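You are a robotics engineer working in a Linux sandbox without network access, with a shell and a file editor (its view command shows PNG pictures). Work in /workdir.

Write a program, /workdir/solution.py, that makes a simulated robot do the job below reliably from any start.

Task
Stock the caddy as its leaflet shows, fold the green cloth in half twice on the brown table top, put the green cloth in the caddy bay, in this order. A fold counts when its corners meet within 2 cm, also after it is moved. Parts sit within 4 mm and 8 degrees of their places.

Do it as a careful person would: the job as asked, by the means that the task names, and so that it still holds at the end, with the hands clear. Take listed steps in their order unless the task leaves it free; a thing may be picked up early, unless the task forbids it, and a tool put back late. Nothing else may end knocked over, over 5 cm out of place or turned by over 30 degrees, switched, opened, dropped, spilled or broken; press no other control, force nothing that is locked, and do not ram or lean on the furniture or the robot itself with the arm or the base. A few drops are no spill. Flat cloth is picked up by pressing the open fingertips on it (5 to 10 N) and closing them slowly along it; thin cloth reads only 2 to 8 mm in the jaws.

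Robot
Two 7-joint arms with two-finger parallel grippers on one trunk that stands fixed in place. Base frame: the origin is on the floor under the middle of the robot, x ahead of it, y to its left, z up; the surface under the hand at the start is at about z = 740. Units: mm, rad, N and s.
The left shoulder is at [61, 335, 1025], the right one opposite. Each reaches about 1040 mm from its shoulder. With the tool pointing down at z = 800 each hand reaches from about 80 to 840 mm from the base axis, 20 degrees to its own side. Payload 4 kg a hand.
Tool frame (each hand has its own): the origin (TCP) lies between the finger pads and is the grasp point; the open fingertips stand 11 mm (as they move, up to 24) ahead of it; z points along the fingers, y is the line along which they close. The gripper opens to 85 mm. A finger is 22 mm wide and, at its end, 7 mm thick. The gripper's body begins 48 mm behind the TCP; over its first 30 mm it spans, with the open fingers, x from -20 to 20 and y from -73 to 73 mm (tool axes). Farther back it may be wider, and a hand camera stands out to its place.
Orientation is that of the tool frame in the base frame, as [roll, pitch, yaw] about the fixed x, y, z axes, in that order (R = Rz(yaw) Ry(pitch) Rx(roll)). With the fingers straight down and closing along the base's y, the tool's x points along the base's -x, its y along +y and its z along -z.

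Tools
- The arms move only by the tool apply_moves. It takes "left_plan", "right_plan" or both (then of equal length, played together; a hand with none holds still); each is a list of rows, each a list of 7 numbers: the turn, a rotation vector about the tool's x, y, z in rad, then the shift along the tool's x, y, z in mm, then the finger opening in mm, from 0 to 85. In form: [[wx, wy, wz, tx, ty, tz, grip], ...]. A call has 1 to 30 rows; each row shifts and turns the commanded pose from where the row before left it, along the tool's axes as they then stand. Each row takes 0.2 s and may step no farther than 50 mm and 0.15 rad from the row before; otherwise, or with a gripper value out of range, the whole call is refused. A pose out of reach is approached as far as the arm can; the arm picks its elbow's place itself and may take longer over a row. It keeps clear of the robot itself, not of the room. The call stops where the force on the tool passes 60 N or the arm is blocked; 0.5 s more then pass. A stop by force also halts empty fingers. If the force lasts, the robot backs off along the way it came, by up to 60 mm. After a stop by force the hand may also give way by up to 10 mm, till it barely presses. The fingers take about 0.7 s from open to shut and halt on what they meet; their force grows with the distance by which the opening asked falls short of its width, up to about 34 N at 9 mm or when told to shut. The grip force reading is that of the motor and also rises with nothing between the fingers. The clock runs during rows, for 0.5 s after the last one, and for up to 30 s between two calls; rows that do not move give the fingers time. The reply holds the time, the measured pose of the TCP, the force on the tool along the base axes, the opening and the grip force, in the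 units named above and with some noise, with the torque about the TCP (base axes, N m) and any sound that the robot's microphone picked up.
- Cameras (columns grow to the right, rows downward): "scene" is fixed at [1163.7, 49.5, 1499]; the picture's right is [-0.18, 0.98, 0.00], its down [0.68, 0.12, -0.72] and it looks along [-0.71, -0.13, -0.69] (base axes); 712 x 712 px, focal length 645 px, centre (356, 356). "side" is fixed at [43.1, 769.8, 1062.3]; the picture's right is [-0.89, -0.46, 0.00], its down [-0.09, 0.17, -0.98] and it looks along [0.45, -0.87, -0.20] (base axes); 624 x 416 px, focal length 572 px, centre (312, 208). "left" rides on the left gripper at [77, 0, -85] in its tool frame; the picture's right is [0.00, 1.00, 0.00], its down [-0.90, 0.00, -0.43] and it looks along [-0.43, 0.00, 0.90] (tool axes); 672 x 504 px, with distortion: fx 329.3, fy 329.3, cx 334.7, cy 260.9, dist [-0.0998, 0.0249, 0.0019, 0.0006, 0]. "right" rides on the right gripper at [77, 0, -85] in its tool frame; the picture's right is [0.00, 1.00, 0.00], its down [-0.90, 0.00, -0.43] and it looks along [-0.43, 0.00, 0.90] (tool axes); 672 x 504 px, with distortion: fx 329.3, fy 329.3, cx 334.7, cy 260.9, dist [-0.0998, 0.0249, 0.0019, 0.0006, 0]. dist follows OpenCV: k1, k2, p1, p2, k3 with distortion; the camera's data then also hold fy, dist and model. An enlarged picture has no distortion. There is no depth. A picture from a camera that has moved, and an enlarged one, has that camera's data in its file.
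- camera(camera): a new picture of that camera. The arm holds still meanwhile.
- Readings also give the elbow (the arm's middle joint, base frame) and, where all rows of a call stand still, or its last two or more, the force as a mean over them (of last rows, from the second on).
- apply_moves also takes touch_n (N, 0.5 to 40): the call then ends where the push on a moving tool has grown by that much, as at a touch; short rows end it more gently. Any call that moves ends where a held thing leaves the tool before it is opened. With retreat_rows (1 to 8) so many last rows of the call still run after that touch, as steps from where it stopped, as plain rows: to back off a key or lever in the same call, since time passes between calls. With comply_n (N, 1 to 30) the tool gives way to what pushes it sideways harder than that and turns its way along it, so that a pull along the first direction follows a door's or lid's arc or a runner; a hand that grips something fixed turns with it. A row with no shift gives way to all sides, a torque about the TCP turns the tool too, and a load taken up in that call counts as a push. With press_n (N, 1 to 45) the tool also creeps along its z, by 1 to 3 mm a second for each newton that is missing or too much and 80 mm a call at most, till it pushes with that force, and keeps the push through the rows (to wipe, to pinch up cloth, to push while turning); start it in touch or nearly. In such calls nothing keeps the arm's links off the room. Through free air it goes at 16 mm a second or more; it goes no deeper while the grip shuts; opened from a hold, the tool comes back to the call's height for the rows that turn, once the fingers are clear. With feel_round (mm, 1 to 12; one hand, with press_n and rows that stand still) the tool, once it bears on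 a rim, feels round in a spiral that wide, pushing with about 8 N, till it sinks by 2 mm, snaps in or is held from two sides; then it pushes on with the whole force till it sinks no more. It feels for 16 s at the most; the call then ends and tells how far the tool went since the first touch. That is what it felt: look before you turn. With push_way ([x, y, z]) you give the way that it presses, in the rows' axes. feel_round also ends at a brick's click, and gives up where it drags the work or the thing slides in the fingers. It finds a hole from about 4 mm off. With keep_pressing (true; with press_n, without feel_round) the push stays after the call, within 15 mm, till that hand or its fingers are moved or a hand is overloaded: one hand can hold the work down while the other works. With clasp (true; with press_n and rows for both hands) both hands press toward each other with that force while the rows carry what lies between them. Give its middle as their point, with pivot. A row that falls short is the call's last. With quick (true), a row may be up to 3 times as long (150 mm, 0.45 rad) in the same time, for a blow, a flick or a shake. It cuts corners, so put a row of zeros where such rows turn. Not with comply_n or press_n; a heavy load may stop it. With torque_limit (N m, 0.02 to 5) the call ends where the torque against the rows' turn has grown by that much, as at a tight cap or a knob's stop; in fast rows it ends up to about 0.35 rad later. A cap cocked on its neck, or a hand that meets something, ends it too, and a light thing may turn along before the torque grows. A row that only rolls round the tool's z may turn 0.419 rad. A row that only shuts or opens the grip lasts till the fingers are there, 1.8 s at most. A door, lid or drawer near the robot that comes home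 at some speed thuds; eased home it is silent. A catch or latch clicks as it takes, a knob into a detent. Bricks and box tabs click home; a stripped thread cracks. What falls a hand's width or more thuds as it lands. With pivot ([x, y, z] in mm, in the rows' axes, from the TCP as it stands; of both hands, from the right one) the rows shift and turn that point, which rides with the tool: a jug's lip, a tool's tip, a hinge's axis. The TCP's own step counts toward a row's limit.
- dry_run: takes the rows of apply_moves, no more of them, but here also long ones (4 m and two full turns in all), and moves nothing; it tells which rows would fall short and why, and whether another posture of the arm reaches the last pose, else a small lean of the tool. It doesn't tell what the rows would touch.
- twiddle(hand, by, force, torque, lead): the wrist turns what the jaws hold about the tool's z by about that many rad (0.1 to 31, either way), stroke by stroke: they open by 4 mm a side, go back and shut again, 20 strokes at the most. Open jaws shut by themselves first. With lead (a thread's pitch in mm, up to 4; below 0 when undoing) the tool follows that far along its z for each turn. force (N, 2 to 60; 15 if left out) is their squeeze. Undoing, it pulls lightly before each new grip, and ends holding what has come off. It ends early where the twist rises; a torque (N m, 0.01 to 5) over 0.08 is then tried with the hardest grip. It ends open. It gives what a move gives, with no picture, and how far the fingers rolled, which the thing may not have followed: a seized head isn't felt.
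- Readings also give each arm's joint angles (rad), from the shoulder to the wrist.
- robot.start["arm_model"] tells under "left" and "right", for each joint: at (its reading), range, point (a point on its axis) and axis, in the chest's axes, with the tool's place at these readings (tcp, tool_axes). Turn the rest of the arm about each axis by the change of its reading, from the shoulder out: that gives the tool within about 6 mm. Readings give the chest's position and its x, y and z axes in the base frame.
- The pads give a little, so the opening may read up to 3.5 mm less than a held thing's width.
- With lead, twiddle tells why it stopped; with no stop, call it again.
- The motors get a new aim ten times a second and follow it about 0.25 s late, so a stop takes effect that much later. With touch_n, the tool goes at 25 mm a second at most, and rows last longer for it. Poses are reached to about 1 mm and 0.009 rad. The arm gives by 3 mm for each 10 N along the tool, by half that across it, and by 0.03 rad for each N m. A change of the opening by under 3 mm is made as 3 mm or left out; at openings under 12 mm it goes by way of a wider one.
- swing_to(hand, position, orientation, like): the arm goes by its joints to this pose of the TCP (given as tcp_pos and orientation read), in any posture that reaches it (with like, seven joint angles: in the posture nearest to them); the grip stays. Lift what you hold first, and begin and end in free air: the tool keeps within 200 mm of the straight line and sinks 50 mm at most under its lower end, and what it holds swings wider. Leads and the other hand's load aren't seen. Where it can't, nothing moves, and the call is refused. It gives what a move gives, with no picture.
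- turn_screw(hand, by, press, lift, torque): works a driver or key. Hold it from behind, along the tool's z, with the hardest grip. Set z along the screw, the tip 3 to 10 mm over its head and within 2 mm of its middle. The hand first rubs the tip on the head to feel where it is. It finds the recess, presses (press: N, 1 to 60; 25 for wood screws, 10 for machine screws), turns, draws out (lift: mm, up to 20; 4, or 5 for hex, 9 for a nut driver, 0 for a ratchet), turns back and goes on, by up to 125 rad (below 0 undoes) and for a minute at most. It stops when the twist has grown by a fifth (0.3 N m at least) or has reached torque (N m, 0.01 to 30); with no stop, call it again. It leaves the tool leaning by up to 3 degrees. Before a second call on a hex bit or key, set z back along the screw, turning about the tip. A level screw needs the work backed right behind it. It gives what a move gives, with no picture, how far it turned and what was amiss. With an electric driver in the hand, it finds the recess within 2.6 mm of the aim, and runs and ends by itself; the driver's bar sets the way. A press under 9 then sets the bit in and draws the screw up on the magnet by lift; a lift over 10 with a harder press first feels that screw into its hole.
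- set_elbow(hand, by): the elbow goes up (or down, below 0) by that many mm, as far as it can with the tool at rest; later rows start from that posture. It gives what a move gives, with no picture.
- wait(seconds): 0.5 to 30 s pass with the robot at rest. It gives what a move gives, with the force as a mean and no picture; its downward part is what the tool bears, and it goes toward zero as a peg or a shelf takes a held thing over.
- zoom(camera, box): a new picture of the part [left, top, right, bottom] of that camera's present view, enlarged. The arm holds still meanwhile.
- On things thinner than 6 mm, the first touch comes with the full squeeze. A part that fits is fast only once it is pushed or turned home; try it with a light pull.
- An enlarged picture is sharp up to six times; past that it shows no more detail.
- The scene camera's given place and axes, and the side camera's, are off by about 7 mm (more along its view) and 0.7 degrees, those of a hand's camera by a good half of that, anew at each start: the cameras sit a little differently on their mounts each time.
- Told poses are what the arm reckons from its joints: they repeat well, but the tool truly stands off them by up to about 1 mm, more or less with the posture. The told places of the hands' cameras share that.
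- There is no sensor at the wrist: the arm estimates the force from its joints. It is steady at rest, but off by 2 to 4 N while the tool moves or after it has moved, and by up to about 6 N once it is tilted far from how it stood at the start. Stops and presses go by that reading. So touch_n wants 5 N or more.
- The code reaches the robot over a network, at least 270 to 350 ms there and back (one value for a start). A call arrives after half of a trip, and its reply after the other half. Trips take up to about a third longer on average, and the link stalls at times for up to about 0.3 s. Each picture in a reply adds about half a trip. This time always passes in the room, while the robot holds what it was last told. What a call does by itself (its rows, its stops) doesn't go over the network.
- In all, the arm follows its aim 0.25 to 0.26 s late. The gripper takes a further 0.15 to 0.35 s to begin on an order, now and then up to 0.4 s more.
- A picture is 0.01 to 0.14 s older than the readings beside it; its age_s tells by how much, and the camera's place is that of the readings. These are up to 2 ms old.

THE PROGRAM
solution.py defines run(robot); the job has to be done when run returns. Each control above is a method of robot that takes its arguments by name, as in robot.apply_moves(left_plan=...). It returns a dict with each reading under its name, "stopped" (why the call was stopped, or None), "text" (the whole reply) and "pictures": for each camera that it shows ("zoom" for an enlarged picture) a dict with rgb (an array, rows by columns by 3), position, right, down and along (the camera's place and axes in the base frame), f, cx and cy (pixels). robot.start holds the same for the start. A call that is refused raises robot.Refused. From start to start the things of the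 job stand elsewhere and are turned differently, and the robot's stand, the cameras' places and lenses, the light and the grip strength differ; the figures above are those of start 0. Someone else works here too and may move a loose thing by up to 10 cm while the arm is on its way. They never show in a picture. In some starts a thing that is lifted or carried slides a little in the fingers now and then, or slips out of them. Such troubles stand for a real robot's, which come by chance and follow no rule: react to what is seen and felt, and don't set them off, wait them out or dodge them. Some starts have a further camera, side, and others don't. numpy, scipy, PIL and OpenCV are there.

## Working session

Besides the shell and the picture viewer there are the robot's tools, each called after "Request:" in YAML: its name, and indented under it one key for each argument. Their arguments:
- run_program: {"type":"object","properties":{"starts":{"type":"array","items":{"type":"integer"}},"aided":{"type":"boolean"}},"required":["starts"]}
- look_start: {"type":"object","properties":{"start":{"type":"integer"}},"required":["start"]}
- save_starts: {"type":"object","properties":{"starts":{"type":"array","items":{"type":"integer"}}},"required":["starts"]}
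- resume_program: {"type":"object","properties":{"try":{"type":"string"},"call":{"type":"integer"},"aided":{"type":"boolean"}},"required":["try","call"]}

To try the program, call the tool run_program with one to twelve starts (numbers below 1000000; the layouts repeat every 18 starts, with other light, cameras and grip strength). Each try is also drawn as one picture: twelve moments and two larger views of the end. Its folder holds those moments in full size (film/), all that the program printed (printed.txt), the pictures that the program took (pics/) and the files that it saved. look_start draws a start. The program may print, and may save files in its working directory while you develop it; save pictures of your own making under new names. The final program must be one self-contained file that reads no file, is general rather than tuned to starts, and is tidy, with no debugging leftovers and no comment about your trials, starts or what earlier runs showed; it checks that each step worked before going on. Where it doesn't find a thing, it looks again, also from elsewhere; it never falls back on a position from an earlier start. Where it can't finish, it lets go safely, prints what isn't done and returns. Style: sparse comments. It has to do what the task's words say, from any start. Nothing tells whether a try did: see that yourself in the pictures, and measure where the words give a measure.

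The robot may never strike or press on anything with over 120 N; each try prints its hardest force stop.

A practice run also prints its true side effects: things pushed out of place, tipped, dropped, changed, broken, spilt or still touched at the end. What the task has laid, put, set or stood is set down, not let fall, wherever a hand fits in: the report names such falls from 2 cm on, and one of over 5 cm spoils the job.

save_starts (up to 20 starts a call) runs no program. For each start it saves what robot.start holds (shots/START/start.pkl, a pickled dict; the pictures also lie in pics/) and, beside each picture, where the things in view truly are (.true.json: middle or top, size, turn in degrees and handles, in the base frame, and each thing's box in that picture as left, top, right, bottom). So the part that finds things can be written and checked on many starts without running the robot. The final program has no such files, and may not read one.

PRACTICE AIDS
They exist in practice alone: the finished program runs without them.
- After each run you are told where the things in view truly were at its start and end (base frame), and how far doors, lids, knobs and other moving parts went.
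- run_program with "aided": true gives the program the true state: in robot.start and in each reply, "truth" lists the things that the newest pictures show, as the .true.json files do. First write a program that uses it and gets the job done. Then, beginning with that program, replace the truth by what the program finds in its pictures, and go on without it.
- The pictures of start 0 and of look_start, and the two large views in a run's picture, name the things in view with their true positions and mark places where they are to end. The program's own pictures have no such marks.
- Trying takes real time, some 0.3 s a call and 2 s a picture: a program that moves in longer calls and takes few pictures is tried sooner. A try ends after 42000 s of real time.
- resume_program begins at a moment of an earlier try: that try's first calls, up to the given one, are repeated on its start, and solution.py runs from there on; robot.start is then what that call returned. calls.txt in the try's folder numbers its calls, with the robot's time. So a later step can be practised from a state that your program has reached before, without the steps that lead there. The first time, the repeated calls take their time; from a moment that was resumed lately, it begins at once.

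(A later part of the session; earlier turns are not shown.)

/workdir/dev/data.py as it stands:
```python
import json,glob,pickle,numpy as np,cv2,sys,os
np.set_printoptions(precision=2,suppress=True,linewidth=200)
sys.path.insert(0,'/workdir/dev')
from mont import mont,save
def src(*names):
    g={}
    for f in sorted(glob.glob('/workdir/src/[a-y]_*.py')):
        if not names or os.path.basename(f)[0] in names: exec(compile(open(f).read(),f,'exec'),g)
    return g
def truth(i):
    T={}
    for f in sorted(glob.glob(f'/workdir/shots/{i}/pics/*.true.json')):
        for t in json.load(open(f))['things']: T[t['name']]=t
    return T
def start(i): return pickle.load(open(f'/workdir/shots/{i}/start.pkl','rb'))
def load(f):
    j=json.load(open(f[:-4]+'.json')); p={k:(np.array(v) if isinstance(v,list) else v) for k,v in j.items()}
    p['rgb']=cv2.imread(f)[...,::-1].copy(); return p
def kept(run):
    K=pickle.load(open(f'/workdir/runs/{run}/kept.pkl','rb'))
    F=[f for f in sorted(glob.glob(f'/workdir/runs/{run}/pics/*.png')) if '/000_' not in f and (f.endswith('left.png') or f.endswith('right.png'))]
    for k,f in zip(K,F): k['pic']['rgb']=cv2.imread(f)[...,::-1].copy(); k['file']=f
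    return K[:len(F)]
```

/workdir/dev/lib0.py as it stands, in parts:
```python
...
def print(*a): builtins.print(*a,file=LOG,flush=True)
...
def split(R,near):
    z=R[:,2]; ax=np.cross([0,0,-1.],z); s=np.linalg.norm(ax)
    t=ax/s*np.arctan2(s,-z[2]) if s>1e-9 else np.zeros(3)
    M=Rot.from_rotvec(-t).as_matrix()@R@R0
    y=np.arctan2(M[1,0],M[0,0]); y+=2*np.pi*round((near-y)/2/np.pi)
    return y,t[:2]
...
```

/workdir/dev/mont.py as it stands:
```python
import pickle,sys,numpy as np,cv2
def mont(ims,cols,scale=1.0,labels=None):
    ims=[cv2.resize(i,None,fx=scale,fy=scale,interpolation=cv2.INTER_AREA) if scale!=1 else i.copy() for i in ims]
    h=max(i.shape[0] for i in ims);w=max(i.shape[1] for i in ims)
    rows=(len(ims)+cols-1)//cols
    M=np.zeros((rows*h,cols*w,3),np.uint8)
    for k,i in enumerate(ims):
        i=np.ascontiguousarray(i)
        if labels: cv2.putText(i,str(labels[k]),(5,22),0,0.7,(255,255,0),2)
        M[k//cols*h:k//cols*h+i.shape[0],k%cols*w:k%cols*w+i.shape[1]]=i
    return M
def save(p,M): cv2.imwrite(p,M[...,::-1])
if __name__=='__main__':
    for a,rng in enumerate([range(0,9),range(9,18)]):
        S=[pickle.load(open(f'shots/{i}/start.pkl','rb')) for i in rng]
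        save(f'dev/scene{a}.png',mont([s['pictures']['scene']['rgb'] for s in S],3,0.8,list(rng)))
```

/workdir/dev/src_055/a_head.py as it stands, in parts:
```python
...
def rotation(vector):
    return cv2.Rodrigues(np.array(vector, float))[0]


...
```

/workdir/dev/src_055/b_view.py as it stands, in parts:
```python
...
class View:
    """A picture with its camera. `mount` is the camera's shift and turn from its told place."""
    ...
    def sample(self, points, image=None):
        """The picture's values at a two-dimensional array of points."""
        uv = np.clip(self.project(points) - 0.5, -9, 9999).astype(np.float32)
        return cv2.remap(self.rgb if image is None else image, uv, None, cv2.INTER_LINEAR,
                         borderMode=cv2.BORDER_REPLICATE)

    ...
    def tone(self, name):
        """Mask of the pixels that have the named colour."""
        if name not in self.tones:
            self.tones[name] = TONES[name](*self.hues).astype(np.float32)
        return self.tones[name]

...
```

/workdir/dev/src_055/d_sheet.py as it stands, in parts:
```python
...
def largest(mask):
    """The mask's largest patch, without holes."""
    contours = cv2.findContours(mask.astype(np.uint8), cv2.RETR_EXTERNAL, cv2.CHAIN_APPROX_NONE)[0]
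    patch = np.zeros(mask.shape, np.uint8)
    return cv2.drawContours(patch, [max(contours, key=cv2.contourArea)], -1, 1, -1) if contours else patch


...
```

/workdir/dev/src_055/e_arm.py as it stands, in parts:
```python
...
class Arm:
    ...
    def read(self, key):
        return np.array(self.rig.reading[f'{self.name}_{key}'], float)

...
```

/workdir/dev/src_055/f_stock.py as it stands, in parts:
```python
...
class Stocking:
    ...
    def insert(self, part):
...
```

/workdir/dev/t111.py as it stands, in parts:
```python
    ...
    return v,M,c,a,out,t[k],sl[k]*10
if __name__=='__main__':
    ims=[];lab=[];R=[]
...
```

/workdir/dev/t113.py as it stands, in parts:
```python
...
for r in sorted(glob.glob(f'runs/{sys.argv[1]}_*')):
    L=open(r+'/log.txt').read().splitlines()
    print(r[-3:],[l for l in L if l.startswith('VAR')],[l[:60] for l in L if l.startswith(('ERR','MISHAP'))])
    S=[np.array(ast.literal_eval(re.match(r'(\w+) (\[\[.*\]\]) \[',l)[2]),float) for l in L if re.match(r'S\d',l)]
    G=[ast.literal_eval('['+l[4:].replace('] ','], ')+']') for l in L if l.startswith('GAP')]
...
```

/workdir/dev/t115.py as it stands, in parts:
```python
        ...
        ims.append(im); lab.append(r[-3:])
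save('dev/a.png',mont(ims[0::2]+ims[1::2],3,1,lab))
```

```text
truly, parts that move: white mailer right inner wall turns from 90 (shut) to 0 (open) degrees: 0 at the start, 0 to 0 on the way, 0 at the end; white mailer front wall turns from 90 (shut) to 0 (open) degrees: 0 at the start, 0 to 0 on the way, 0 at the end; white mailer right front ear turns from 90 (shut) to 0 (open) degrees: -0 at the start, -0 to -0 on the way, -0 at the end; white mailer right outer wall turns from 90 (shut) to 0 (open) degrees: -0 at the start, -0 to -0 on the way, -0 at the end; white mailer left front ear turns from 90 (shut) to 0 (open) degrees: -0 at the start, -0 to -0 on the way, -0 at the end; white mailer right wall top turns from 90 (shut) to 0 (open) degrees: 0 at the start, 0 to 0 on the way, 0 at the end; white mailer left outer wall turns from 90 (shut) to 0 (open) degrees: -0 at the start, -0 to -0 on the way, -0 at the end; white mailer back wall turns from 90 (shut) to 0 (open) degrees: -0 at the start, -0 to -0 on the way, -0 at the end

start 529: the program ran to its end; ended at 319 s after 127 calls; force stops 0; side effects: none; picture: runs/057_start529/film.png
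truly, at the start (base frame, mm): blue caddy middle [538.0, -224.0, 773.0], turned -89.0 degrees; filler tub middle [614.0, -35.0, 761.0], turned -85.0 degrees; roller sleeve middle [734.0, -25.0, 778.0], turned 23.0 degrees; stain bottle middle [514.0, -86.0, 773.0], turned -84.0 degrees; green cloth middle [545.0, 197.0, 741.0], its own corners [[389.0, 3.0, 741.0], [694.0, 12.0, 741.0], [691.0, 377.0, 741.0], [386.0, 368.0, 741.0]], 100% lying open; brown table top top [680.0, 325.0, 740.0], turned -90.0 degrees; caddy bay top [573.0, -223.0, 746.0], turned -89.0 degrees; leaflet middle [873.0, 107.0, 873.0], turned -91.0 degrees; white mailer right inner wall middle [490.0, 487.0, 741.0], turned to 0.0 degrees (shut 90.0, open 0.0)
truly, at the end (base frame, mm): blue caddy middle [538.0, -224.0, 773.0], turned -89.0 degrees; filler tub middle [614.0, -35.0, 761.0], turned -85.0 degrees; roller sleeve middle [734.0, -25.0, 778.0], turned 23.0 degrees; stain bottle middle [514.0, -86.0, 773.0], turned -84.0 degrees; green cloth middle [587.0, -223.0, 753.0], its own corners [[682.0, -152.0, 750.0], [676.0, -158.0, 752.0], [674.0, -156.0, 747.0], [671.0, -155.0, 748.0]], 25% lying open; brown table top top [680.0, 325.0, 740.0], turned -90.0 degrees; caddy bay top [573.0, -223.0, 746.0], turned -89.0 degrees; white mailer right front ear middle [405.0, 560.0, 741.0], turned to -0.0 degrees (shut 90.0, open 0.0); white mailer right inner wall middle [490.0, 487.0, 741.0], turned to 0.0 degrees (shut 90.0, open 0.0); white mailer right wall top middle [490.0, 519.0, 741.0], turned to 0.0 degrees (shut 90.0, open 0.0); white mailer right outer wall middle [490.0, 552.0, 741.0], turned to -0.0 degrees (shut 90.0, open 0.0); white mailer right back ear middle [575.0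, 560.0, 741.0], turned to 0.0 degrees (shut 90.0, open 0.0); white mailer back wall middle [576.0, 670.0, 741.0], turned to -0.0 degrees (shut 90.0, open 0.0); white mailer right lid wing middle [661.0, 571.0, 741.0], turned to 0.0 degrees (shut 90.0, open 0.0); white mailer lid middle [660.0, 670.0, 741.0], turned to -0.0 degrees (shut 90.0, open 0.0)
truly, parts that move: white mailer right inner wall turns from 90 (shut) to 0 (open) degrees: 0 at the start, 0 to 0 on the way, 0 at the end; white mailer right front ear turns from 90 (shut) to 0 (open) degrees: -0 at the start, -0 to -0 on the way, -0 at the end; white mailer right wall top turns from 90 (shut) to 0 (open) degrees: 0 at the start, 0 to 0 on the way, 0 at the end; white mailer right outer wall turns from 90 (shut) to 0 (open) degrees: -0 at the start, -0 to -0 on the way, -0 at the end; white mailer front wall turns from 90 (shut) to 0 (open) degrees: 0 at the start, 0 to 0 on the way, 0 at the end; white mailer right back ear turns from 90 (shut) to 0 (open) degrees: 0 at the start, 0 to 0 on the way, 0 at the end; white mailer back wall turns from 90 (shut) to 0 (open) degrees: -0 at the start, -0 to -0 on the way, -0 at the end; white mailer right lid wing turns from 90 (shut) to 0 (open) degrees: 0 at the start, 0 to 0 on the way, 0 at the end

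start 530: the program ran to its end; ended at 322 s after 127 calls; force stops 0; side effects: none; picture: runs/057_start530/film.png
truly, at the start (base frame, mm): blue caddy middle [557.0, -333.0, 773.0], turned -90.0 degrees; filler tub middle [455.0, -171.0, 761.0], turned -71.0 degrees; roller sleeve middle [569.0, -161.0, 778.0], turned -18.0 degrees; stain bottle middle [690.0, -114.0, 773.0], turned -45.0 degrees; green cloth middle [534.0, 130.0, 741.0], its own corners [[397.0, -77.0, 741.0], [700.0, -40.0, 741.0], [663.0, 323.0, 741.0], [361.0, 286.0, 741.0]], 100% lying open; brown table top top [680.0, 225.0, 740.0], turned -90.0 degrees; caddy bay top [592.0, -333.0, 746.0], turned -90.0 degrees
truly, at the end (base frame, mm): blue caddy middle [557.0, -333.0, 773.0], turned -90.0 degrees; filler tub middle [494.0, -186.0, 761.0], turned -76.0 degrees; roller sleeve middle [569.0, -161.0, 778.0], turned -18.0 degrees; stain bottle middle [690.0, -114.0, 773.0], turned -45.0 degrees; green cloth middle [610.0, -341.0, 754.0], its own corners [[698.0, -260.0, 747.0], [686.0, -266.0, 753.0], [688.0, -262.0, 747.0], [681.0, -262.0, 749.0]], 25% lying open; brown table top top [680.0, 225.0, 740.0], turned -90.0 degrees; caddy bay top [592.0, -333.0, 746.0], turned -90.0 degrees; white mailer right front ear middle [405.0, 460.0, 741.0], turned to -0.0 degrees (shut 90.0, open 0.0); white mailer front wall middle [404.0, 570.0, 741.0], turned to 0.0 degrees (shut 90.0, open 0.0); white mailer right outer wall middle [490.0, 452.0, 741.0], turned to -0.0 degrees (shut 90.0, open 0.0); white mailer right wall top middle [490.0, 419.0, 741.0], turned to 0.0 degrees (shut 90.0, open 0.0); white mailer middle [490.0, 570.0, 741.0], turned -90.0 degrees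; white mailer right inner wall middle [490.0, 387.0, 741.0], turned to 0.0 degrees (shut 90.0, open 0.0); white mailer right back ear middle [574.0, 460.0, 741.0], turned to 0.0 degrees (shut 90.0, open 0.0); white mailer left front ear middle [405.0, 680.0, 741.0], turned to -0.0 degrees (shut 90.0, open 0.0); white mailer back wall middle [576.0, 570.0, 741.0], turned to -0.0 degrees (shut 90.0, open 0.0)
truly, parts that move: white mailer right front ear turns from 90 (shut) to 0 (open) degrees: -0 at the start, -0 to -0 on the way, -0 at the end; white mailer front wall turns from 90 (shut) to 0 (open) degrees: 0 at the start, 0 to 0 on the way, 0 at the end; white mailer right outer wall turns from 90 (shut) to 0 (open) degrees: -0 at the start, -0 to -0 on the way, -0 at the end; white mailer right wall top turns from 90 (shut) to 0 (open) degrees: 0 at the start, 0 to 0 on the way, 0 at the end; white mailer right inner wall turns from 90 (shut) to 0 (open) degrees: 0 at the start, 0 to 0 on the way, 0 at the end; white mailer right back ear turns from 90 (shut) to 0 (open) degrees: 0 at the start, 0 to 0 on the way, 0 at the end; white mailer left front ear turns from 90 (shut) to 0 (open) degrees: -0 at the start, -0 to -0 on the way, -0 at the end; white mailer back wall turns from 90 (shut) to 0 (open) degrees: -0 at the start, -0 to -0 on the way, -0 at the end

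start 531: the program ran to its end; ended at 101 s after 36 calls; force stops 1, the hardest at 60 N; side effects: none; picture: runs/057_start531/film.png
truly, at the start (base frame, mm): blue caddy middle [604.0, -321.0, 773.0], turned -92.0 degrees; filler tub middle [782.0, -122.0, 761.0], turned 38.0 degrees; roller sleeve middle [479.0, -118.0, 778.0], turned 3.0 degrees; stain bottle middle [594.0, -117.0, 773.0], turned 131.0 degrees; green cloth middle [594.0, 123.0, 741.0], its own corners [[485.0, -100.0, 741.0], [780.0, -24.0, 741.0], [697.0, 331.0, 741.0], [402.0, 255.0, 741.0]], 100% lying open; brown table top top [730.0, 225.0, 740.0], turned -90.0 degrees; caddy bay top [639.0, -322.0, 746.0], turned -92.0 degrees; white mailer right inner wall middle [540.0, 387.0, 741.0], turned to 0.0 degrees (shut 90.0, open 0.0); white mailer right wall top middle [540.0, 419.0, 741.0], turned to 0.0 degrees (shut 90.0, open 0.0); white mailer right outer wall middle [540.0, 452.0, 741.0], turned to -0.0 degrees (shut 90.0, open 0.0); white mailer right front ear middle [455.0, 460.0, 741.0], turned to -0.0 degrees (shut 90.0, open 0.0)
truly, at the end (base frame, mm): blue caddy middle [604.0, -321.0, 773.0], turned -92.0 degrees; filler tub middle [782.0, -122.0, 761.0], turned 38.0 degrees; roller sleeve middle [577.0, -9.0, 757.0], turned -76.0 degrees; stain bottle middle [633.0, -132.0, 755.0], turned 70.0 degrees; green cloth middle [471.0, 10.0, 743.0], its own corners [[383.0, -177.0, 743.0], [391.0, -170.0, 741.0], [416.0, 195.0, 741.0], [415.0, 187.0, 743.0]], 50% lying open; brown table top top [730.0, 225.0, 740.0], turned -90.0 degrees; caddy bay top [639.0, -322.0, 746.0], turned -92.0 degrees; white mailer right front ear middle [455.0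, 460.0, 741.0], turned to -0.0 degrees (shut 90.0, open 0.0); white mailer front wall middle [454.0, 570.0, 741.0], turned to 0.0 degrees (shut 90.0, open 0.0); white mailer right outer wall middle [540.0, 452.0, 741.0], turned to -0.0 degrees (shut 90.0, open 0.0); white mailer right wall top middle [540.0, 419.0, 741.0], turned to 0.0 degrees (shut 90.0, open 0.0); white mailer middle [540.0, 570.0, 741.0], turned -90.0 degrees; white mailer right inner wall middle [540.0, 387.0, 741.0], turned to 0.0 degrees (shut 90.0, open 0.0); white mailer left front ear middle [455.0, 680.0, 741.0], turned to -0.0 degrees (shut 90.0, open 0.0); white mailer right back ear middle [624.0, 460.0, 741.0], turned to 0.0 degrees (shut 90.0, open 0.0); white mailer back wall middle [626.0, 570.0, 741.0], turned to -0.0 degrees (shut 90.0, open 0.0)
truly, parts that move: white mailer right inner wall turns from 90 (shut) to 0 (open) degrees: 0 at the start, 0 to 0 on the way, 0 at the end; white mailer right wall top turns from 90 (shut) to 0 (open) degrees: 0 at the start, 0 to 0 on the way, 0 at the end; white mailer right outer wall turns from 90 (shut) to 0 (open) degrees: -0 at the start, -0 to -0 on the way, -0 at the end; white mailer right front ear turns from 90 (shut) to 0 (open) degrees: -0 at the start, -0 to -0 on the way, -0 at the end; white mailer front wall turns from 90 (shut) to 0 (open) degrees: 0 at the start, 0 to 0 on the way, 0 at the end; white mailer right back ear turns from 90 (shut) to 0 (open) degrees: 0 at the start, 0 to 0 on the way, 0 at the end; white mailer back wall turns from 90 (shut) to 0 (open) degrees: -0 at the start, -0 to -0 on the way, -0 at the end; white mailer right lid wing turns from 90 (shut) to 0 (open) degrees: 0 at the start, 0 to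 0 on the way, 0 at the end
Stopped, because a move was stopped: stopped in row 5 (right hand): the force on the tool passed its limit at 60 N (the readings are from after the stop); the commanded pose is now the measured one. Not done: fold the cloth once, fold it again, lay it in the bay.

start 532: the program ran to its end; ended at 98 s after 36 calls; force stops 1, the hardest at 60 N; side effects: none; picture: runs/057_start532/film.png
truly, at the start (base frame, mm): blue caddy middle [553.0, -318.0, 773.0], turned -89.0 degrees; filler tub middle [372.0, -129.0, 761.0], turned 5.0 degrees; roller sleeve middle [582.0, -113.0, 778.0], turned -75.0 degrees; stain bottle middle [433.0, -138.0, 773.0], turned -106.0 degrees; green cloth middle [544.0, 156.0, 741.0], its own corners [[371.0, -24.0, 741.0], [676.0, -41.0, 741.0], [705.0, 323.0, 741.0], [400.0, 340.0, 741.0]], 100% lying open; brown table top top [680.0, 225.0, 740.0], turned -90.0 degrees; caddy bay top [588.0, -318.0, 746.0], turned -89.0 degrees
truly, at the end (base frame, mm): blue caddy middle [553.0, -318.0, 773.0], turned -89.0 degrees; filler tub middle [359.0, -129.0, 761.0], turned 4.0 degrees; roller sleeve middle [582.0, -113.0, 778.0], turned -75.0 degrees; stain bottle middle [467.0, -142.0, 773.0], turned -109.0 degrees; green cloth middle [393.0, 17.0, 749.0], its own corners [[313.0, -158.0, 750.0], [319.0, -147.0, 744.0], [353.0, 203.0, 741.0], [349.0, 197.0, 742.0]], 50% lying open; brown table top top [680.0, 225.0, 740.0], turned -90.0 degrees; caddy bay top [588.0, -318.0, 746.0], turned -89.0 degrees; white mailer right front ear middle [405.0, 460.0, 741.0], turned to -0.0 degrees (shut 90.0, open 0.0); white mailer front wall middle [404.0, 570.0, 741.0], turned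 to 0.0 degrees (shut 90.0, open 0.0); white mailer right outer wall middle [490.0, 452.0, 741.0], turned to -0.0 degrees (shut 90.0, open 0.0); white mailer right wall top middle [490.0, 419.0, 741.0], turned to 0.0 degrees (shut 90.0, open 0.0); white mailer middle [490.0, 570.0, 741.0], turned -90.0 degrees; white mailer right inner wall middle [490.0, 387.0, 741.0], turned to 0.0 degrees (shut 90.0, open 0.0); white mailer right back ear middle [574.0, 460.0, 741.0], turned to 0.0 degrees (shut 90.0, open 0.0); white mailer left front ear middle [405.0, 680.0, 741.0], turned to -0.0 degrees (shut 90.0, open 0.0); white mailer back wall middle [576.0, 570.0, 741.0], turned to -0.0 degrees (shut 90.0, open 0.0)
truly, parts that move: white mailer right front ear turns from 90 (shut) to 0 (open) degrees: -0 at the start, -0 to -0 on the way, -0 at the end; white mailer front wall turns from 90 (shut) to 0 (open) degrees: 0 at the start, 0 to 0 on the way, 0 at the end; white mailer right outer wall turns from 90 (shut) to 0 (open) degrees: -0 at the start, -0 to -0 on the way, -0 at the end; white mailer right wall top turns from 90 (shut) to 0 (open) degrees: 0 at the start, 0 to 0 on the way, 0 at the end; white mailer right inner wall turns from 90 (shut) to 0 (open) degrees: 0 at the start, 0 to 0 on the way, 0 at the end; white mailer right back ear turns from 90 (shut) to 0 (open) degrees: 0 at the start, 0 to 0 on the way, 0 at the end; white mailer left front ear turns from 90 (shut) to 0 (open) degrees: -0 at the start, -0 to -0 on the way, -0 at the end; white mailer back wall turns from 90 (shut) to 0 (open) degrees: -0 at the start, -0 to -0 on the way, -0 at the end
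Stopped, because a move was stopped: stopped in row 3 (right hand): the force on the tool passed its limit at 60 N (the readings are from after the stop); the commanded pose is now the measured one. Not done: fold the cloth once, fold it again, lay it in the bay.

start 533: the program ran to its end; ended at 313 s after 127 calls; force stops 0; side effects: none; picture: runs/057_start533/film.png
truly, at the start (base frame, mm): blue caddy middle [550.0, -361.0, 773.0], turned -89.0 degrees; filler tub middle [467.0, -205.0, 761.0], turned -88.0 degrees; roller sleeve middle [606.0, -198.0, 778.0], turned -101.0 degrees; stain bottle middle [400.0, -214.0, 773.0], turned 140.0 degrees; green cloth middle [550.0, 95.0, 741.0], its own corners [[424.0, -119.0, 741.0], [724.0, -66.0, 741.0], [670.0, 294.0, 741.0], [369.0, 242.0, 741.0]], 100% lying open; brown table top top [680.0, 175.0, 740.0], turned -90.0 degrees; caddy bay top [585.0, -360.0, 746.0], turned -89.0 degrees; white mailer right inner wall middle [490.0, 337.0, 741.0], turned to 0.0 degrees (shut 90.0, open 0.0); white mailer right wall top middle [490.0, 369.0, 741.0], turned to 0.0 degrees (shut 90.0, open 0.0); white mailer right outer wall middle [490.0, 402.0, 741.0], turned to -0.0 degrees (shut 90.0, open 0.0); white mailer right front ear middle [405.0, 410.0, 741.0], turned to -0.0 degrees (shut 90.0, open 0.0)
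truly, at the end (base frame, mm): blue caddy middle [550.0, -361.0, 773.0], turned -89.0 degrees; filler tub middle [492.0, -216.0, 761.0], turned -91.0 degrees; roller sleeve middle [597.0, -191.0, 778.0], turned -97.0 degrees; stain bottle middle [400.0, -214.0, 773.0], turned 140.0 degrees; green cloth middle [612.0, -367.0, 755.0], its own corners [[676.0, -277.0, 750.0], [668.0, -284.0, 752.0], [671.0, -283.0, 747.0], [666.0, -284.0, 749.0]], 22% lying open; brown table top top [680.0, 175.0, 740.0], turned -90.0 degrees; caddy bay top [585.0, -360.0, 746.0], turned -89.0 degrees; white mailer front wall middle [404.0, 520.0, 741.0], turned to 0.0 degrees (shut 90.0, open 0.0); white mailer right front ear middle [405.0, 410.0, 741.0], turned to -0.0 degrees (shut 90.0, open 0.0); white mailer middle [490.0, 520.0, 741.0], turned -90.0 degrees; white mailer right outer wall middle [490.0, 402.0, 741.0], turned to -0.0 degrees (shut 90.0, open 0.0); white mailer left front ear middle [405.0, 630.0, 741.0], turned to -0.0 degrees (shut 90.0, open 0.0); white mailer right wall top middle [490.0, 369.0, 741.0], turned to 0.0 degrees (shut 90.0, open 0.0); white mailer right inner wall middle [490.0, 337.0, 741.0], turned to 0.0 degrees (shut 90.0, open 0.0); white mailer left outer wall middle [490.0, 638.0, 741.0], turned to -0.0 degrees (shut 90.0, open 0.0); white mailer back wall middle [576.0, 520.0, 741.0], turned to -0.0 degrees (shut 90.0, open 0.0)
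truly, parts that move: white mailer right inner wall turns from 90 (shut) to 0 (open) degrees: 0 at the start, 0 to 0 on the way, 0 at the end; white mailer right wall top turns from 90 (shut) to 0 (open) degrees: 0 at the start, 0 to 0 on the way, 0 at the end; white mailer right outer wall turns from 90 (shut) to 0 (open) degrees: -0 at the start, -0 to -0 on the way, -0 at the end; white mailer right front ear turns from 90 (shut) to 0 (open) degrees: -0 at the start, -0 to -0 on the way, -0 at the end; white mailer front wall turns from 90 (shut) to 0 (open) degrees: 0 at the start, 0 to 0 on the way, 0 at the end; white mailer left front ear turns from 90 (shut) to 0 (open) degrees: -0 at the start, -0 to -0 on the way, -0 at the end; white mailer left outer wall turns from 90 (shut) to 0 (open) degrees: -0 at the start, -0 to -0 on the way, -0 at the end; white mailer back wall turns from 90 (shut) to 0 (open) degrees: -0 at the start, -0 to -0 on the way, -0 at the end
```

```bash
cd /workdir; cat > dev/t116.py <<'E'
import sys,re,ast,pickle; sys.path.insert(0,'dev')
from data import *
g=src(); g['note']=lambda *a:None; globals().update(g)
def shots(r):
    L=open(r+'/log.txt').read().splitlines(); K=pickle.load(open(r+'/kept.pkl','rb'))
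    files=sorted(f for f in glob.glob(r+'/pics/*.png') if f.endswith(('left.png','right.png')) and not os.path.basename(f).startswith('000'))
    out=[]
    for i,l in enumerate(L):
        if l.startswith('BAY'): bay=np.array(ast.literal_eval(l[4:l.index(']')+1])); along=float(l.split()[-1])
        if l.startswith(('LAY','ACT')):
            _,name,k=l.split(); k=int(k)
            C=np.array(ast.literal_eval(re.match(r'(\w+) (\[\[.*\]\]) \[',L[i+1])[2]),float)
            out.append(dict(name=name,v=View(load(files[k]),K[k]['mount'],None),C=C,bay=bay,along=along,K=K[k]))
    return out
if __name__=='__main__':
    ims=[];lab=[]
    for n in sys.argv[1:]:
        for s in shots(glob.glob(f'runs/05[7-9]_start{n}')[-1]):
            a,b=np.meshgrid(np.arange(-125,60,0.75),np.arange(125,-115,-0.75),indexing='ij')
            im=s['v'].sample(s['bay']+5*Z+(a[...,None]*Y+b[...,None]*X)@rotation(s['along']*Z).T).astype(np.uint8).copy()
            cv2.line(im,(5,240),(32,240),(255,255,0),2)
            ims.append(im); lab.append(n+' '+s['name'])
    save('dev/a.png',mont(ims,6,1,lab))
E
python3 dev/t116.py 522 524
```

```text
(no output)
```

View /workdir/dev/a.png

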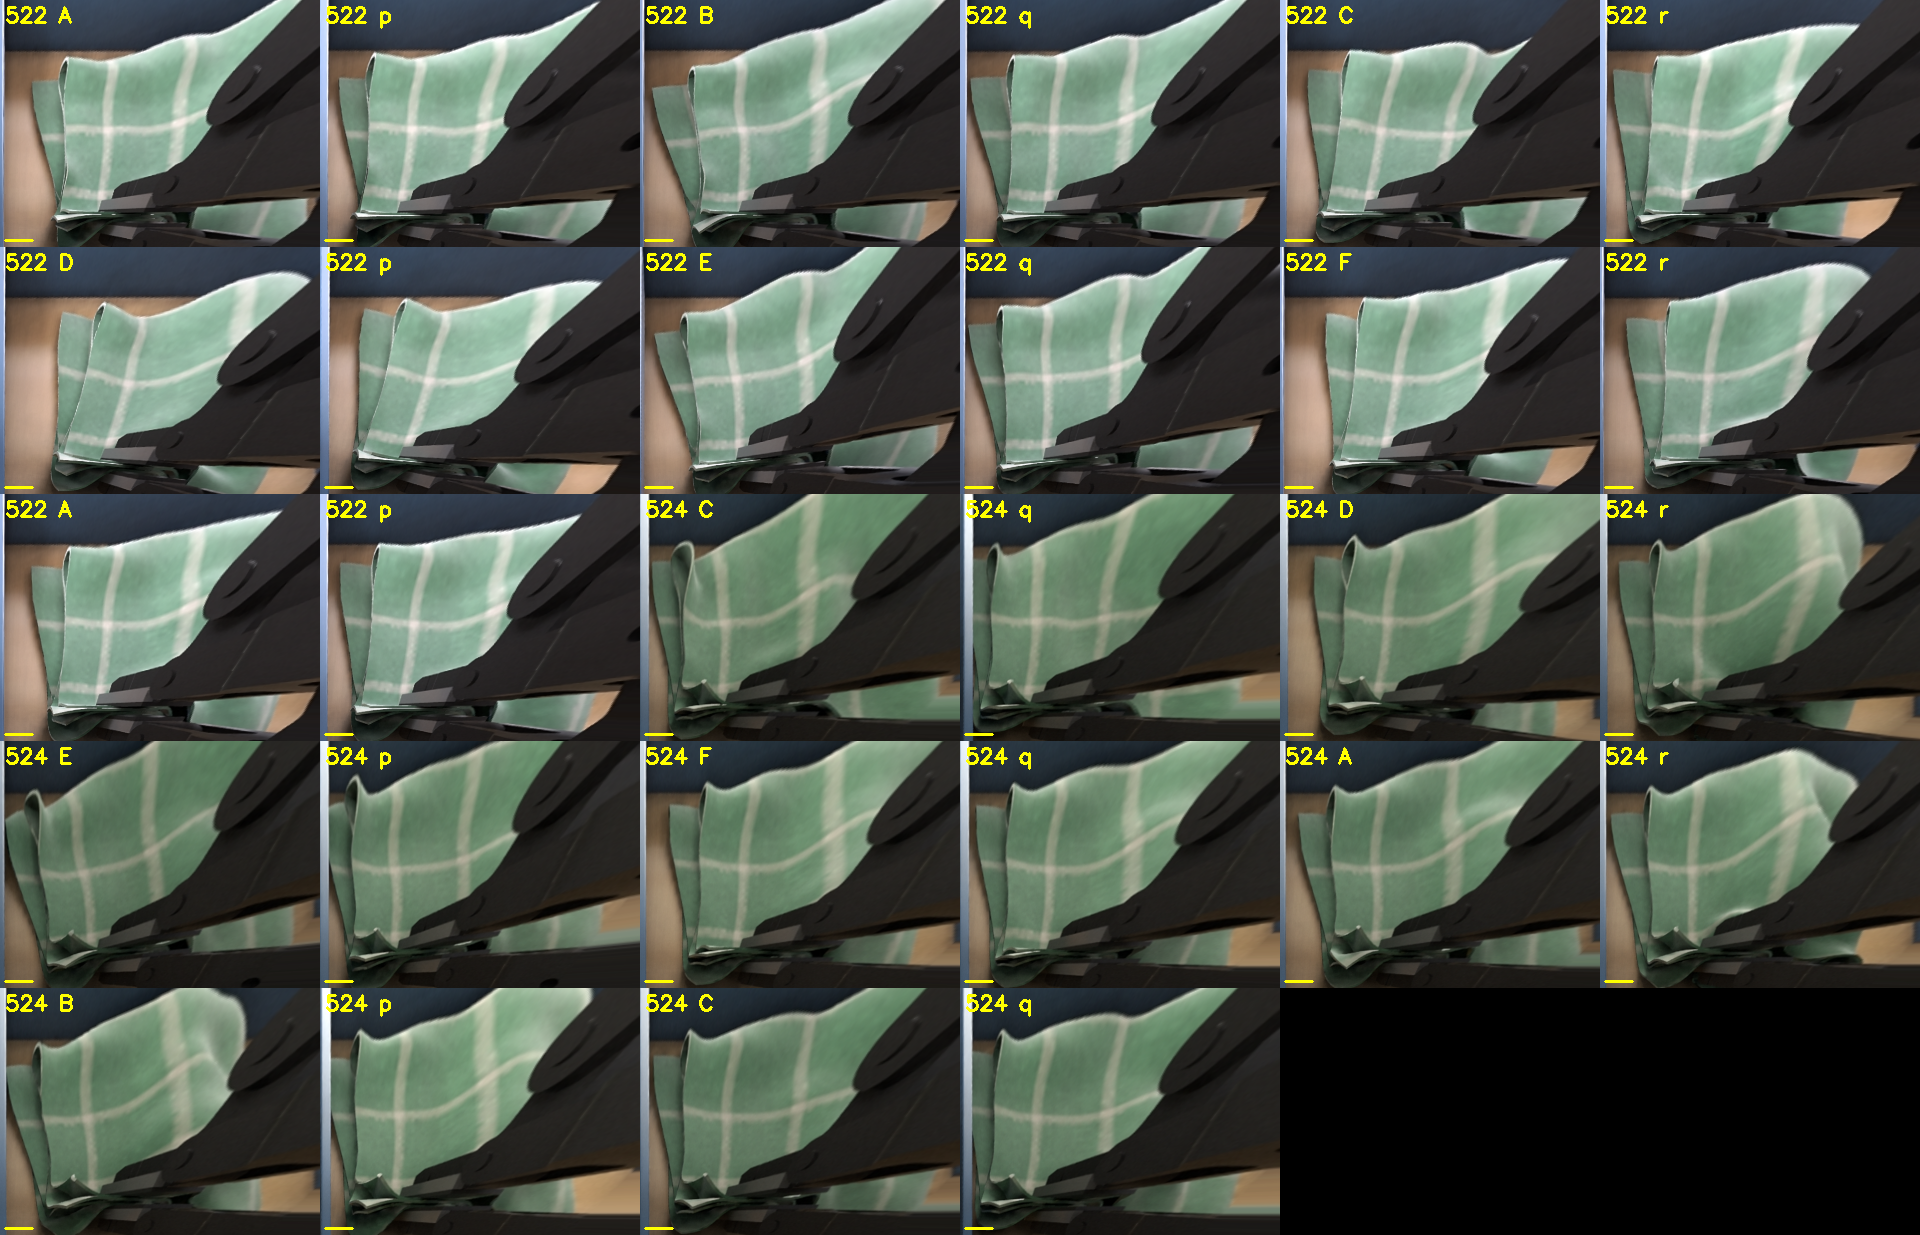

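```bash
cd /workdir && cat > dev/t117.py <<'E'
import sys; sys.path.insert(0,'dev')
from t116 import *
from scipy.ndimage import gaussian_filter1d
ims=[];lab=[];rows={}
for n in (522,523,524,526,527,528,529,530,533):
    S=shots(glob.glob(f'runs/057_start{n}')[0]); line=[]
    for s in S:
        R=rotation(s['along']*Z); v=s['v']
        a,b=np.meshgrid(np.arange(-110,-10,0.5),np.arange(122,40,-0.5),indexing='ij')
        cells=s['bay']+4*Z+(a[...,None]*Y+b[...,None]*X)@R.T
        gr=largest(v.sample(cells,v.tone('green'))>0.5); im=v.sample(cells).astype(np.uint8).copy()
        cols=np.where(gr[:, :].any(1),gr.argmax(1),999)
        top=np.argmin(np.arange(len(cols))+cols)
        L=v.sample(cells,v.shades)[...,1]; gs=[]
        for i in range(top+16,top+40,2):
            sl=gaussian_filter1d(L[i-1:i+2].mean(0),1.5,order=1); j=cols[i]
            k=np.argmax(sl[j+10:j+75])+j+10; gs.append((k-j)/2); im[i,k]=(255,0,0); im[i,j]=(255,0,0)
        gp=np.median(gs); line.append((s['name'],gp)); ims.append(im); lab.append('%s %.0f'%(s['name'],gp))
    C=S[0]['C']; D=(C[:2].mean(0)-C[2:].mean(0))@rotation(S[0]['along']*Z)
    print(n,'s %.0f u %.0f'%(D[0],-D[1]),' '.join('%s%4.1f'%x for x in line)); rows[n]=line
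save('dev/a.png',mont(ims,14,0.85,lab))
lay={};act={}
for n,l in rows.items():
    m=np.mean([g for _,g in l[2::2]])
    for i in range(0,14,2):
        if i: lay.setdefault(l[i][0],[]).append(l[i][1]-m)
        act.setdefault(l[i+1][0],[]).append(l[i+1][1]-l[i][1])
for d in (lay,act):
    for k in sorted(d): print(k,len(d[k]),round(np.median(d[k]),1),round(np.std(d[k]),1))
E
python3 dev/t117.py
```

```text
522 s 6 u 9 A20.5 p20.5 B33.2 q 5.0 C27.0 r28.2 D26.5 p27.0 E21.5 q23.5 F22.5 r10.5 A23.0 p23.5
523 s 3 u 4 B22.5 p21.2 C20.0 q19.0 D23.0 r25.8 E22.0 p22.0 F22.5 q23.5 A21.8 r22.5 B22.8 p22.8
524 s 0 u 10 C26.8 q15.8 D26.5 r27.5 E18.5 p 9.0 F24.5 q24.5 A24.0 r27.0 B25.5 p18.5 C23.5 q18.0
526 s 6 u 11 E23.5 r24.0 F11.2 p35.5 A18.5 q20.0 B18.5 r21.0 C16.0 p14.8 D21.0 q20.0 E21.0 r22.5
527 s 3 u 5 F23.8 r26.0 A25.2 p22.5 B29.0 q28.5 C22.2 r26.5 D23.5 p21.5 E24.5 q25.5 F25.2 r27.5
528 s 6 u 5 F20.0 p20.5 E23.0 q21.5 D26.5 r30.2 C23.5 p15.8 B27.2 q27.5 A26.8 r27.5 F24.0 p24.2
529 s 4 u 5 A20.0 p19.5 F14.2 q 9.5 E24.5 r26.5 D25.8 p23.5 C25.0 q25.0 B27.2 r27.8 A26.0 p22.5
530 s 5 u 1 B26.0 q24.5 A24.0 r26.0 F23.0 p23.0 E22.5 q25.5 D27.8 r28.0 C25.0 p19.0 B26.0 q26.5
533 s 5 u 7 E26.2 r28.0 D26.5 p26.8 C23.5 q23.0 B26.8 r26.5 A25.0 p24.5 F24.2 q24.5 E21.0 r22.8
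A 9 0.3 1.3
B 9 2.1 2.0
C 9 -1.0 1.4
D 9 2.0 1.4
E 9 -2.2 2.5
F 9 -1.2 3.3
p 22 -0.5 6.2
q 20 -0.2 6.7
r 21 1.8 3.1
```

View /workdir/dev/a.png

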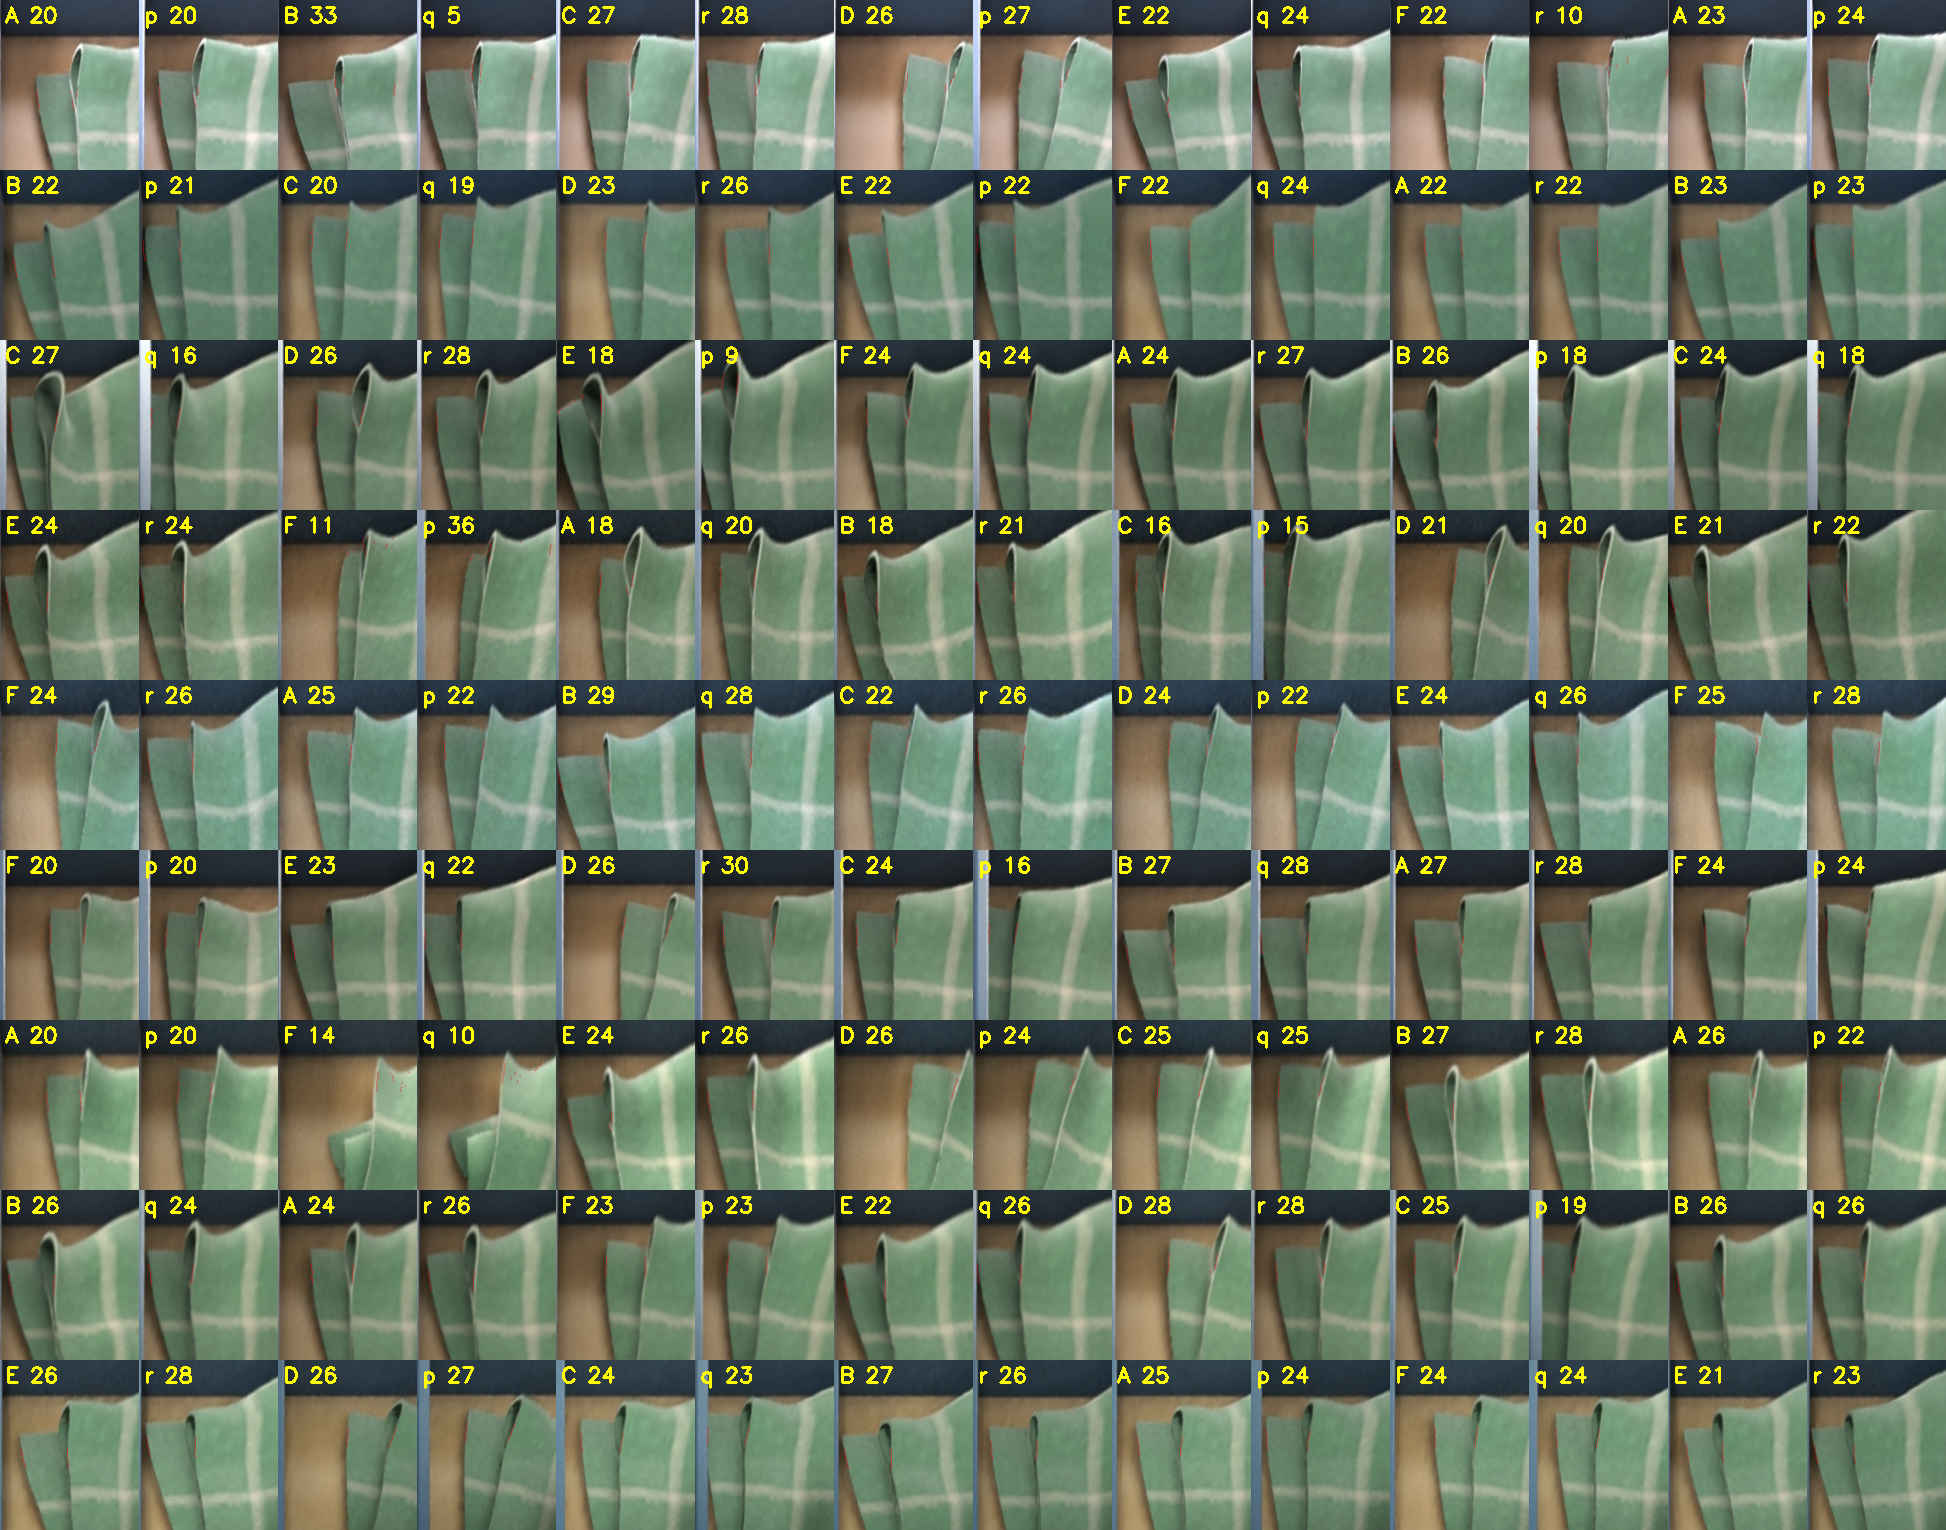

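```bash
cd /workdir && cat > dev/t118.py <<'E'
import sys,re,ast,glob,itertools,numpy as np
np.set_printoptions(precision=1,suppress=True,linewidth=200)
def frames(r):
    out={}
    for l in open(r+'/log.txt'):
        m=re.match(r'(\w+) (\[\[.*\]\]) \[',l)
        if m: out.setdefault(m[1],[]).append(np.array(ast.literal_eval(m[2]),float))
        if l.startswith('PLAN'): out['across']=np.array(ast.literal_eval(l[5:l.index(']')+1]))
    return out
T=[];P=[];B=[]
for r in sorted(sum((glob.glob(f'runs/{a}_*') for a in sys.argv[1:]),[])):
    f=frames(r)
    if 'fold2' not in f: continue
    a=f['across']; R=np.array([[a[1],-a[0],0],[a[0],a[1],0],[0,0,1]])
    own=lambda C:max(np.linalg.norm(p-q) for p in C for q in C)
    C=(f['fold2'][-1]-f['fold2'][-1][2:].mean(0))@R.T; T.append(C)
    Q=f['pushed'][-1]-f['pushed'][-1][2:].mean(0)
    s=''
    if 'bay' in f:
        D=(f['bay'][-1]-f['bay'][-1][2:].mean(0))@np.array([[0,-1,0],[1,0,0],[0,0,1]]).T; s='bay %s %.1f'%(D[:2].mean(0)[:2],own(D))
    print(r[5:8],r[-3:],'table',C[:2].mean(0)[:2],'%.1f'%own(C),'pushed',Q[:2].mean(0)[:2],'%.1f'%own(Q),s)
T=np.array(T); print(T.mean(0),T.std(0)); np.save('dev/t118.npy',T)
E
python3 dev/t118.py 056 057; python3 dev/t118.py 053 | tail -22; diff <(cat dev/src_054/g_fold.py) src/g_fold.py
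```

```text
056 510 table [-6.6 -3.5] 11.7 pushed [-4.5  1.5] 10.7 bay [-0.5  2. ] 11.6
056 511 table [-7.2 -2.7] 11.4 pushed [-6.  3.] 11.0 bay [0.  3.5] 11.4
056 512 table [-9.6 -3.5] 14.6 pushed [-7.  -1.5] 9.9 bay [-3.5  1.5] 10.1
056 513 table [-10.1  -0.1] 13.0 pushed [-9.  3.] 12.7 bay [-2.   6.5] 15.3
056 514 table [-5.1  0.1] 9.1 pushed [-4.5  4. ] 10.3 bay [-1.  4.] 11.7
056 515 table [-5.8 -1.5] 10.4 pushed [-5.5  3.5] 10.0 bay [0.5 4.5] 10.5
056 516 table [-8.8 -5.4] 15.2 pushed [-7.   3.5] 12.1 bay [-1.5  4.5] 12.6
056 517 table [-3.3  1.4] 8.3 pushed [-2.5  2.5] 10.6 bay [2.5 4.5] 11.0
056 518 table [-4.7  0.8] 8.7 pushed [-5.  2.] 9.7 bay [2.5 6.5] 13.1
056 519 table [-5.9  2.1] 10.3 pushed [-7.  2.] 11.4 bay [-1.  2.] 11.4
056 520 table [-8.4 -1.3] 12.4 pushed [-5.   6.5] 14.2 bay [-0.5  7. ] 15.4
056 521 table [-5.6  0. ] 10.0 pushed [-2.5  7.5] 14.9 bay [0.  9.5] 17.4
057 522 table [-4.6  0.3] 10.2 pushed [-3.5  2.5] 11.8 bay [3.5 6.5] 12.1
057 523 table [-3.3  2.1] 7.0 pushed [-3.5  6. ] 12.1 bay [2.  5.5] 11.1
057 524 table [-5.3 -1.9] 10.6 pushed [-5.  0.] 9.0 bay [-1.   2.5] 9.0
057 526 table [-8.4 -4.4] 13.9 pushed [-6.  0.] 10.0 bay [-2.5  4. ] 12.1
057 527 table [-7.8 -1.7] 11.4 pushed [-6.5  1.5] 11.7 bay [1.5 5.5] 10.2
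057 528 table [-2.   5.8] 12.0 pushed [-2.5  6. ] 12.1 bay [4.  8.5] 14.0
057 529 table [-6.1  3.6] 11.7 pushed [-8.  3.] 13.2 bay [-0.5  6.5] 11.6
057 530 table [-6.5 -0.6] 11.0 pushed [-5.   5.5] 12.2 bay [1.  7.5] 17.2
057 533 table [-5.9 -1.4] 10.0 pushed [-5.5  4. ] 11.7 bay [-3.   3.5] 12.2
[[-8.7  0.8  0.6]
 [-3.8 -1.9  4.3]
 [ 1.1  3.1 -0.5]
 [-1.1 -3.1  0.5]] [[2.2 3.2 0.8]
 [2.1 2.1 0.9]
 [0.3 0.4 0. ]
 [0.3 0.4 0. ]]
053 474 table [-7.1  0.4] 12.1 pushed [-6.5  1. ] 11.4 bay [-0.5  2. ] 10.3
053 475 table [-7.4 -1.2] 12.1 pushed [-7.  -0.5] 11.0 bay [0.5 4.5] 10.4
053 476 table [-6.5 -0.5] 11.0 pushed [-6.   3.5] 11.0 bay [-1.  6.] 12.7
053 477 table [-3.6  2.9] 8.9 pushed [-4.  5.] 10.8 bay [1.  5.5] 12.2
053 478 table [-5.7  0.6] 9.5 pushed [-5.  0.] 12.4 bay [0.  1.5] 11.6
053 479 table [-6.3 -5. ] 12.7 pushed [-5. -2.] 11.6 bay [ 1. -1.] 12.3
053 480 table [-7.5 -3.8] 13.6 pushed [-6.  -0.5] 11.2 bay [ 0.5 -0.5] 11.4
053 481 table [-7.6 -3.3] 13.6 pushed [-6.   1.5] 11.2 bay [-2.   0.5] 10.0
053 482 table [-10.3  -2. ] 13.0 pushed [-9.  0.] 11.9 bay [-0.5  6. ] 12.4
053 483 table [-5.8  4.6] 11.2 pushed [-7.5  4.5] 12.4 bay [-1.5  4.5] 11.0
053 484 table [-11.7  -5.9] 18.0 pushed [-8.5 -0.5] 11.9 bay [-2.5  2. ] 11.6
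053 485 table [-7.1 -3.2] 12.4 pushed [-6.  3.] 11.2 bay [-1.5  4. ] 12.4
[[-9.8 -0.1  0.5]
 [-4.7 -2.6  4.6]
 [ 1.2  3.  -0.5]
 [-1.2 -3.   0.5]] [[2.3 3.3 0.9]
 [2.  2.9 0.8]
 [0.3 0.3 0. ]
 [0.3 0.3 0. ]]
248c248
<                         for p, extra in ((held, 26.5), (tip, 1.5))]
---
>                         for p, extra in ((held, 24), (tip, -1))]
```

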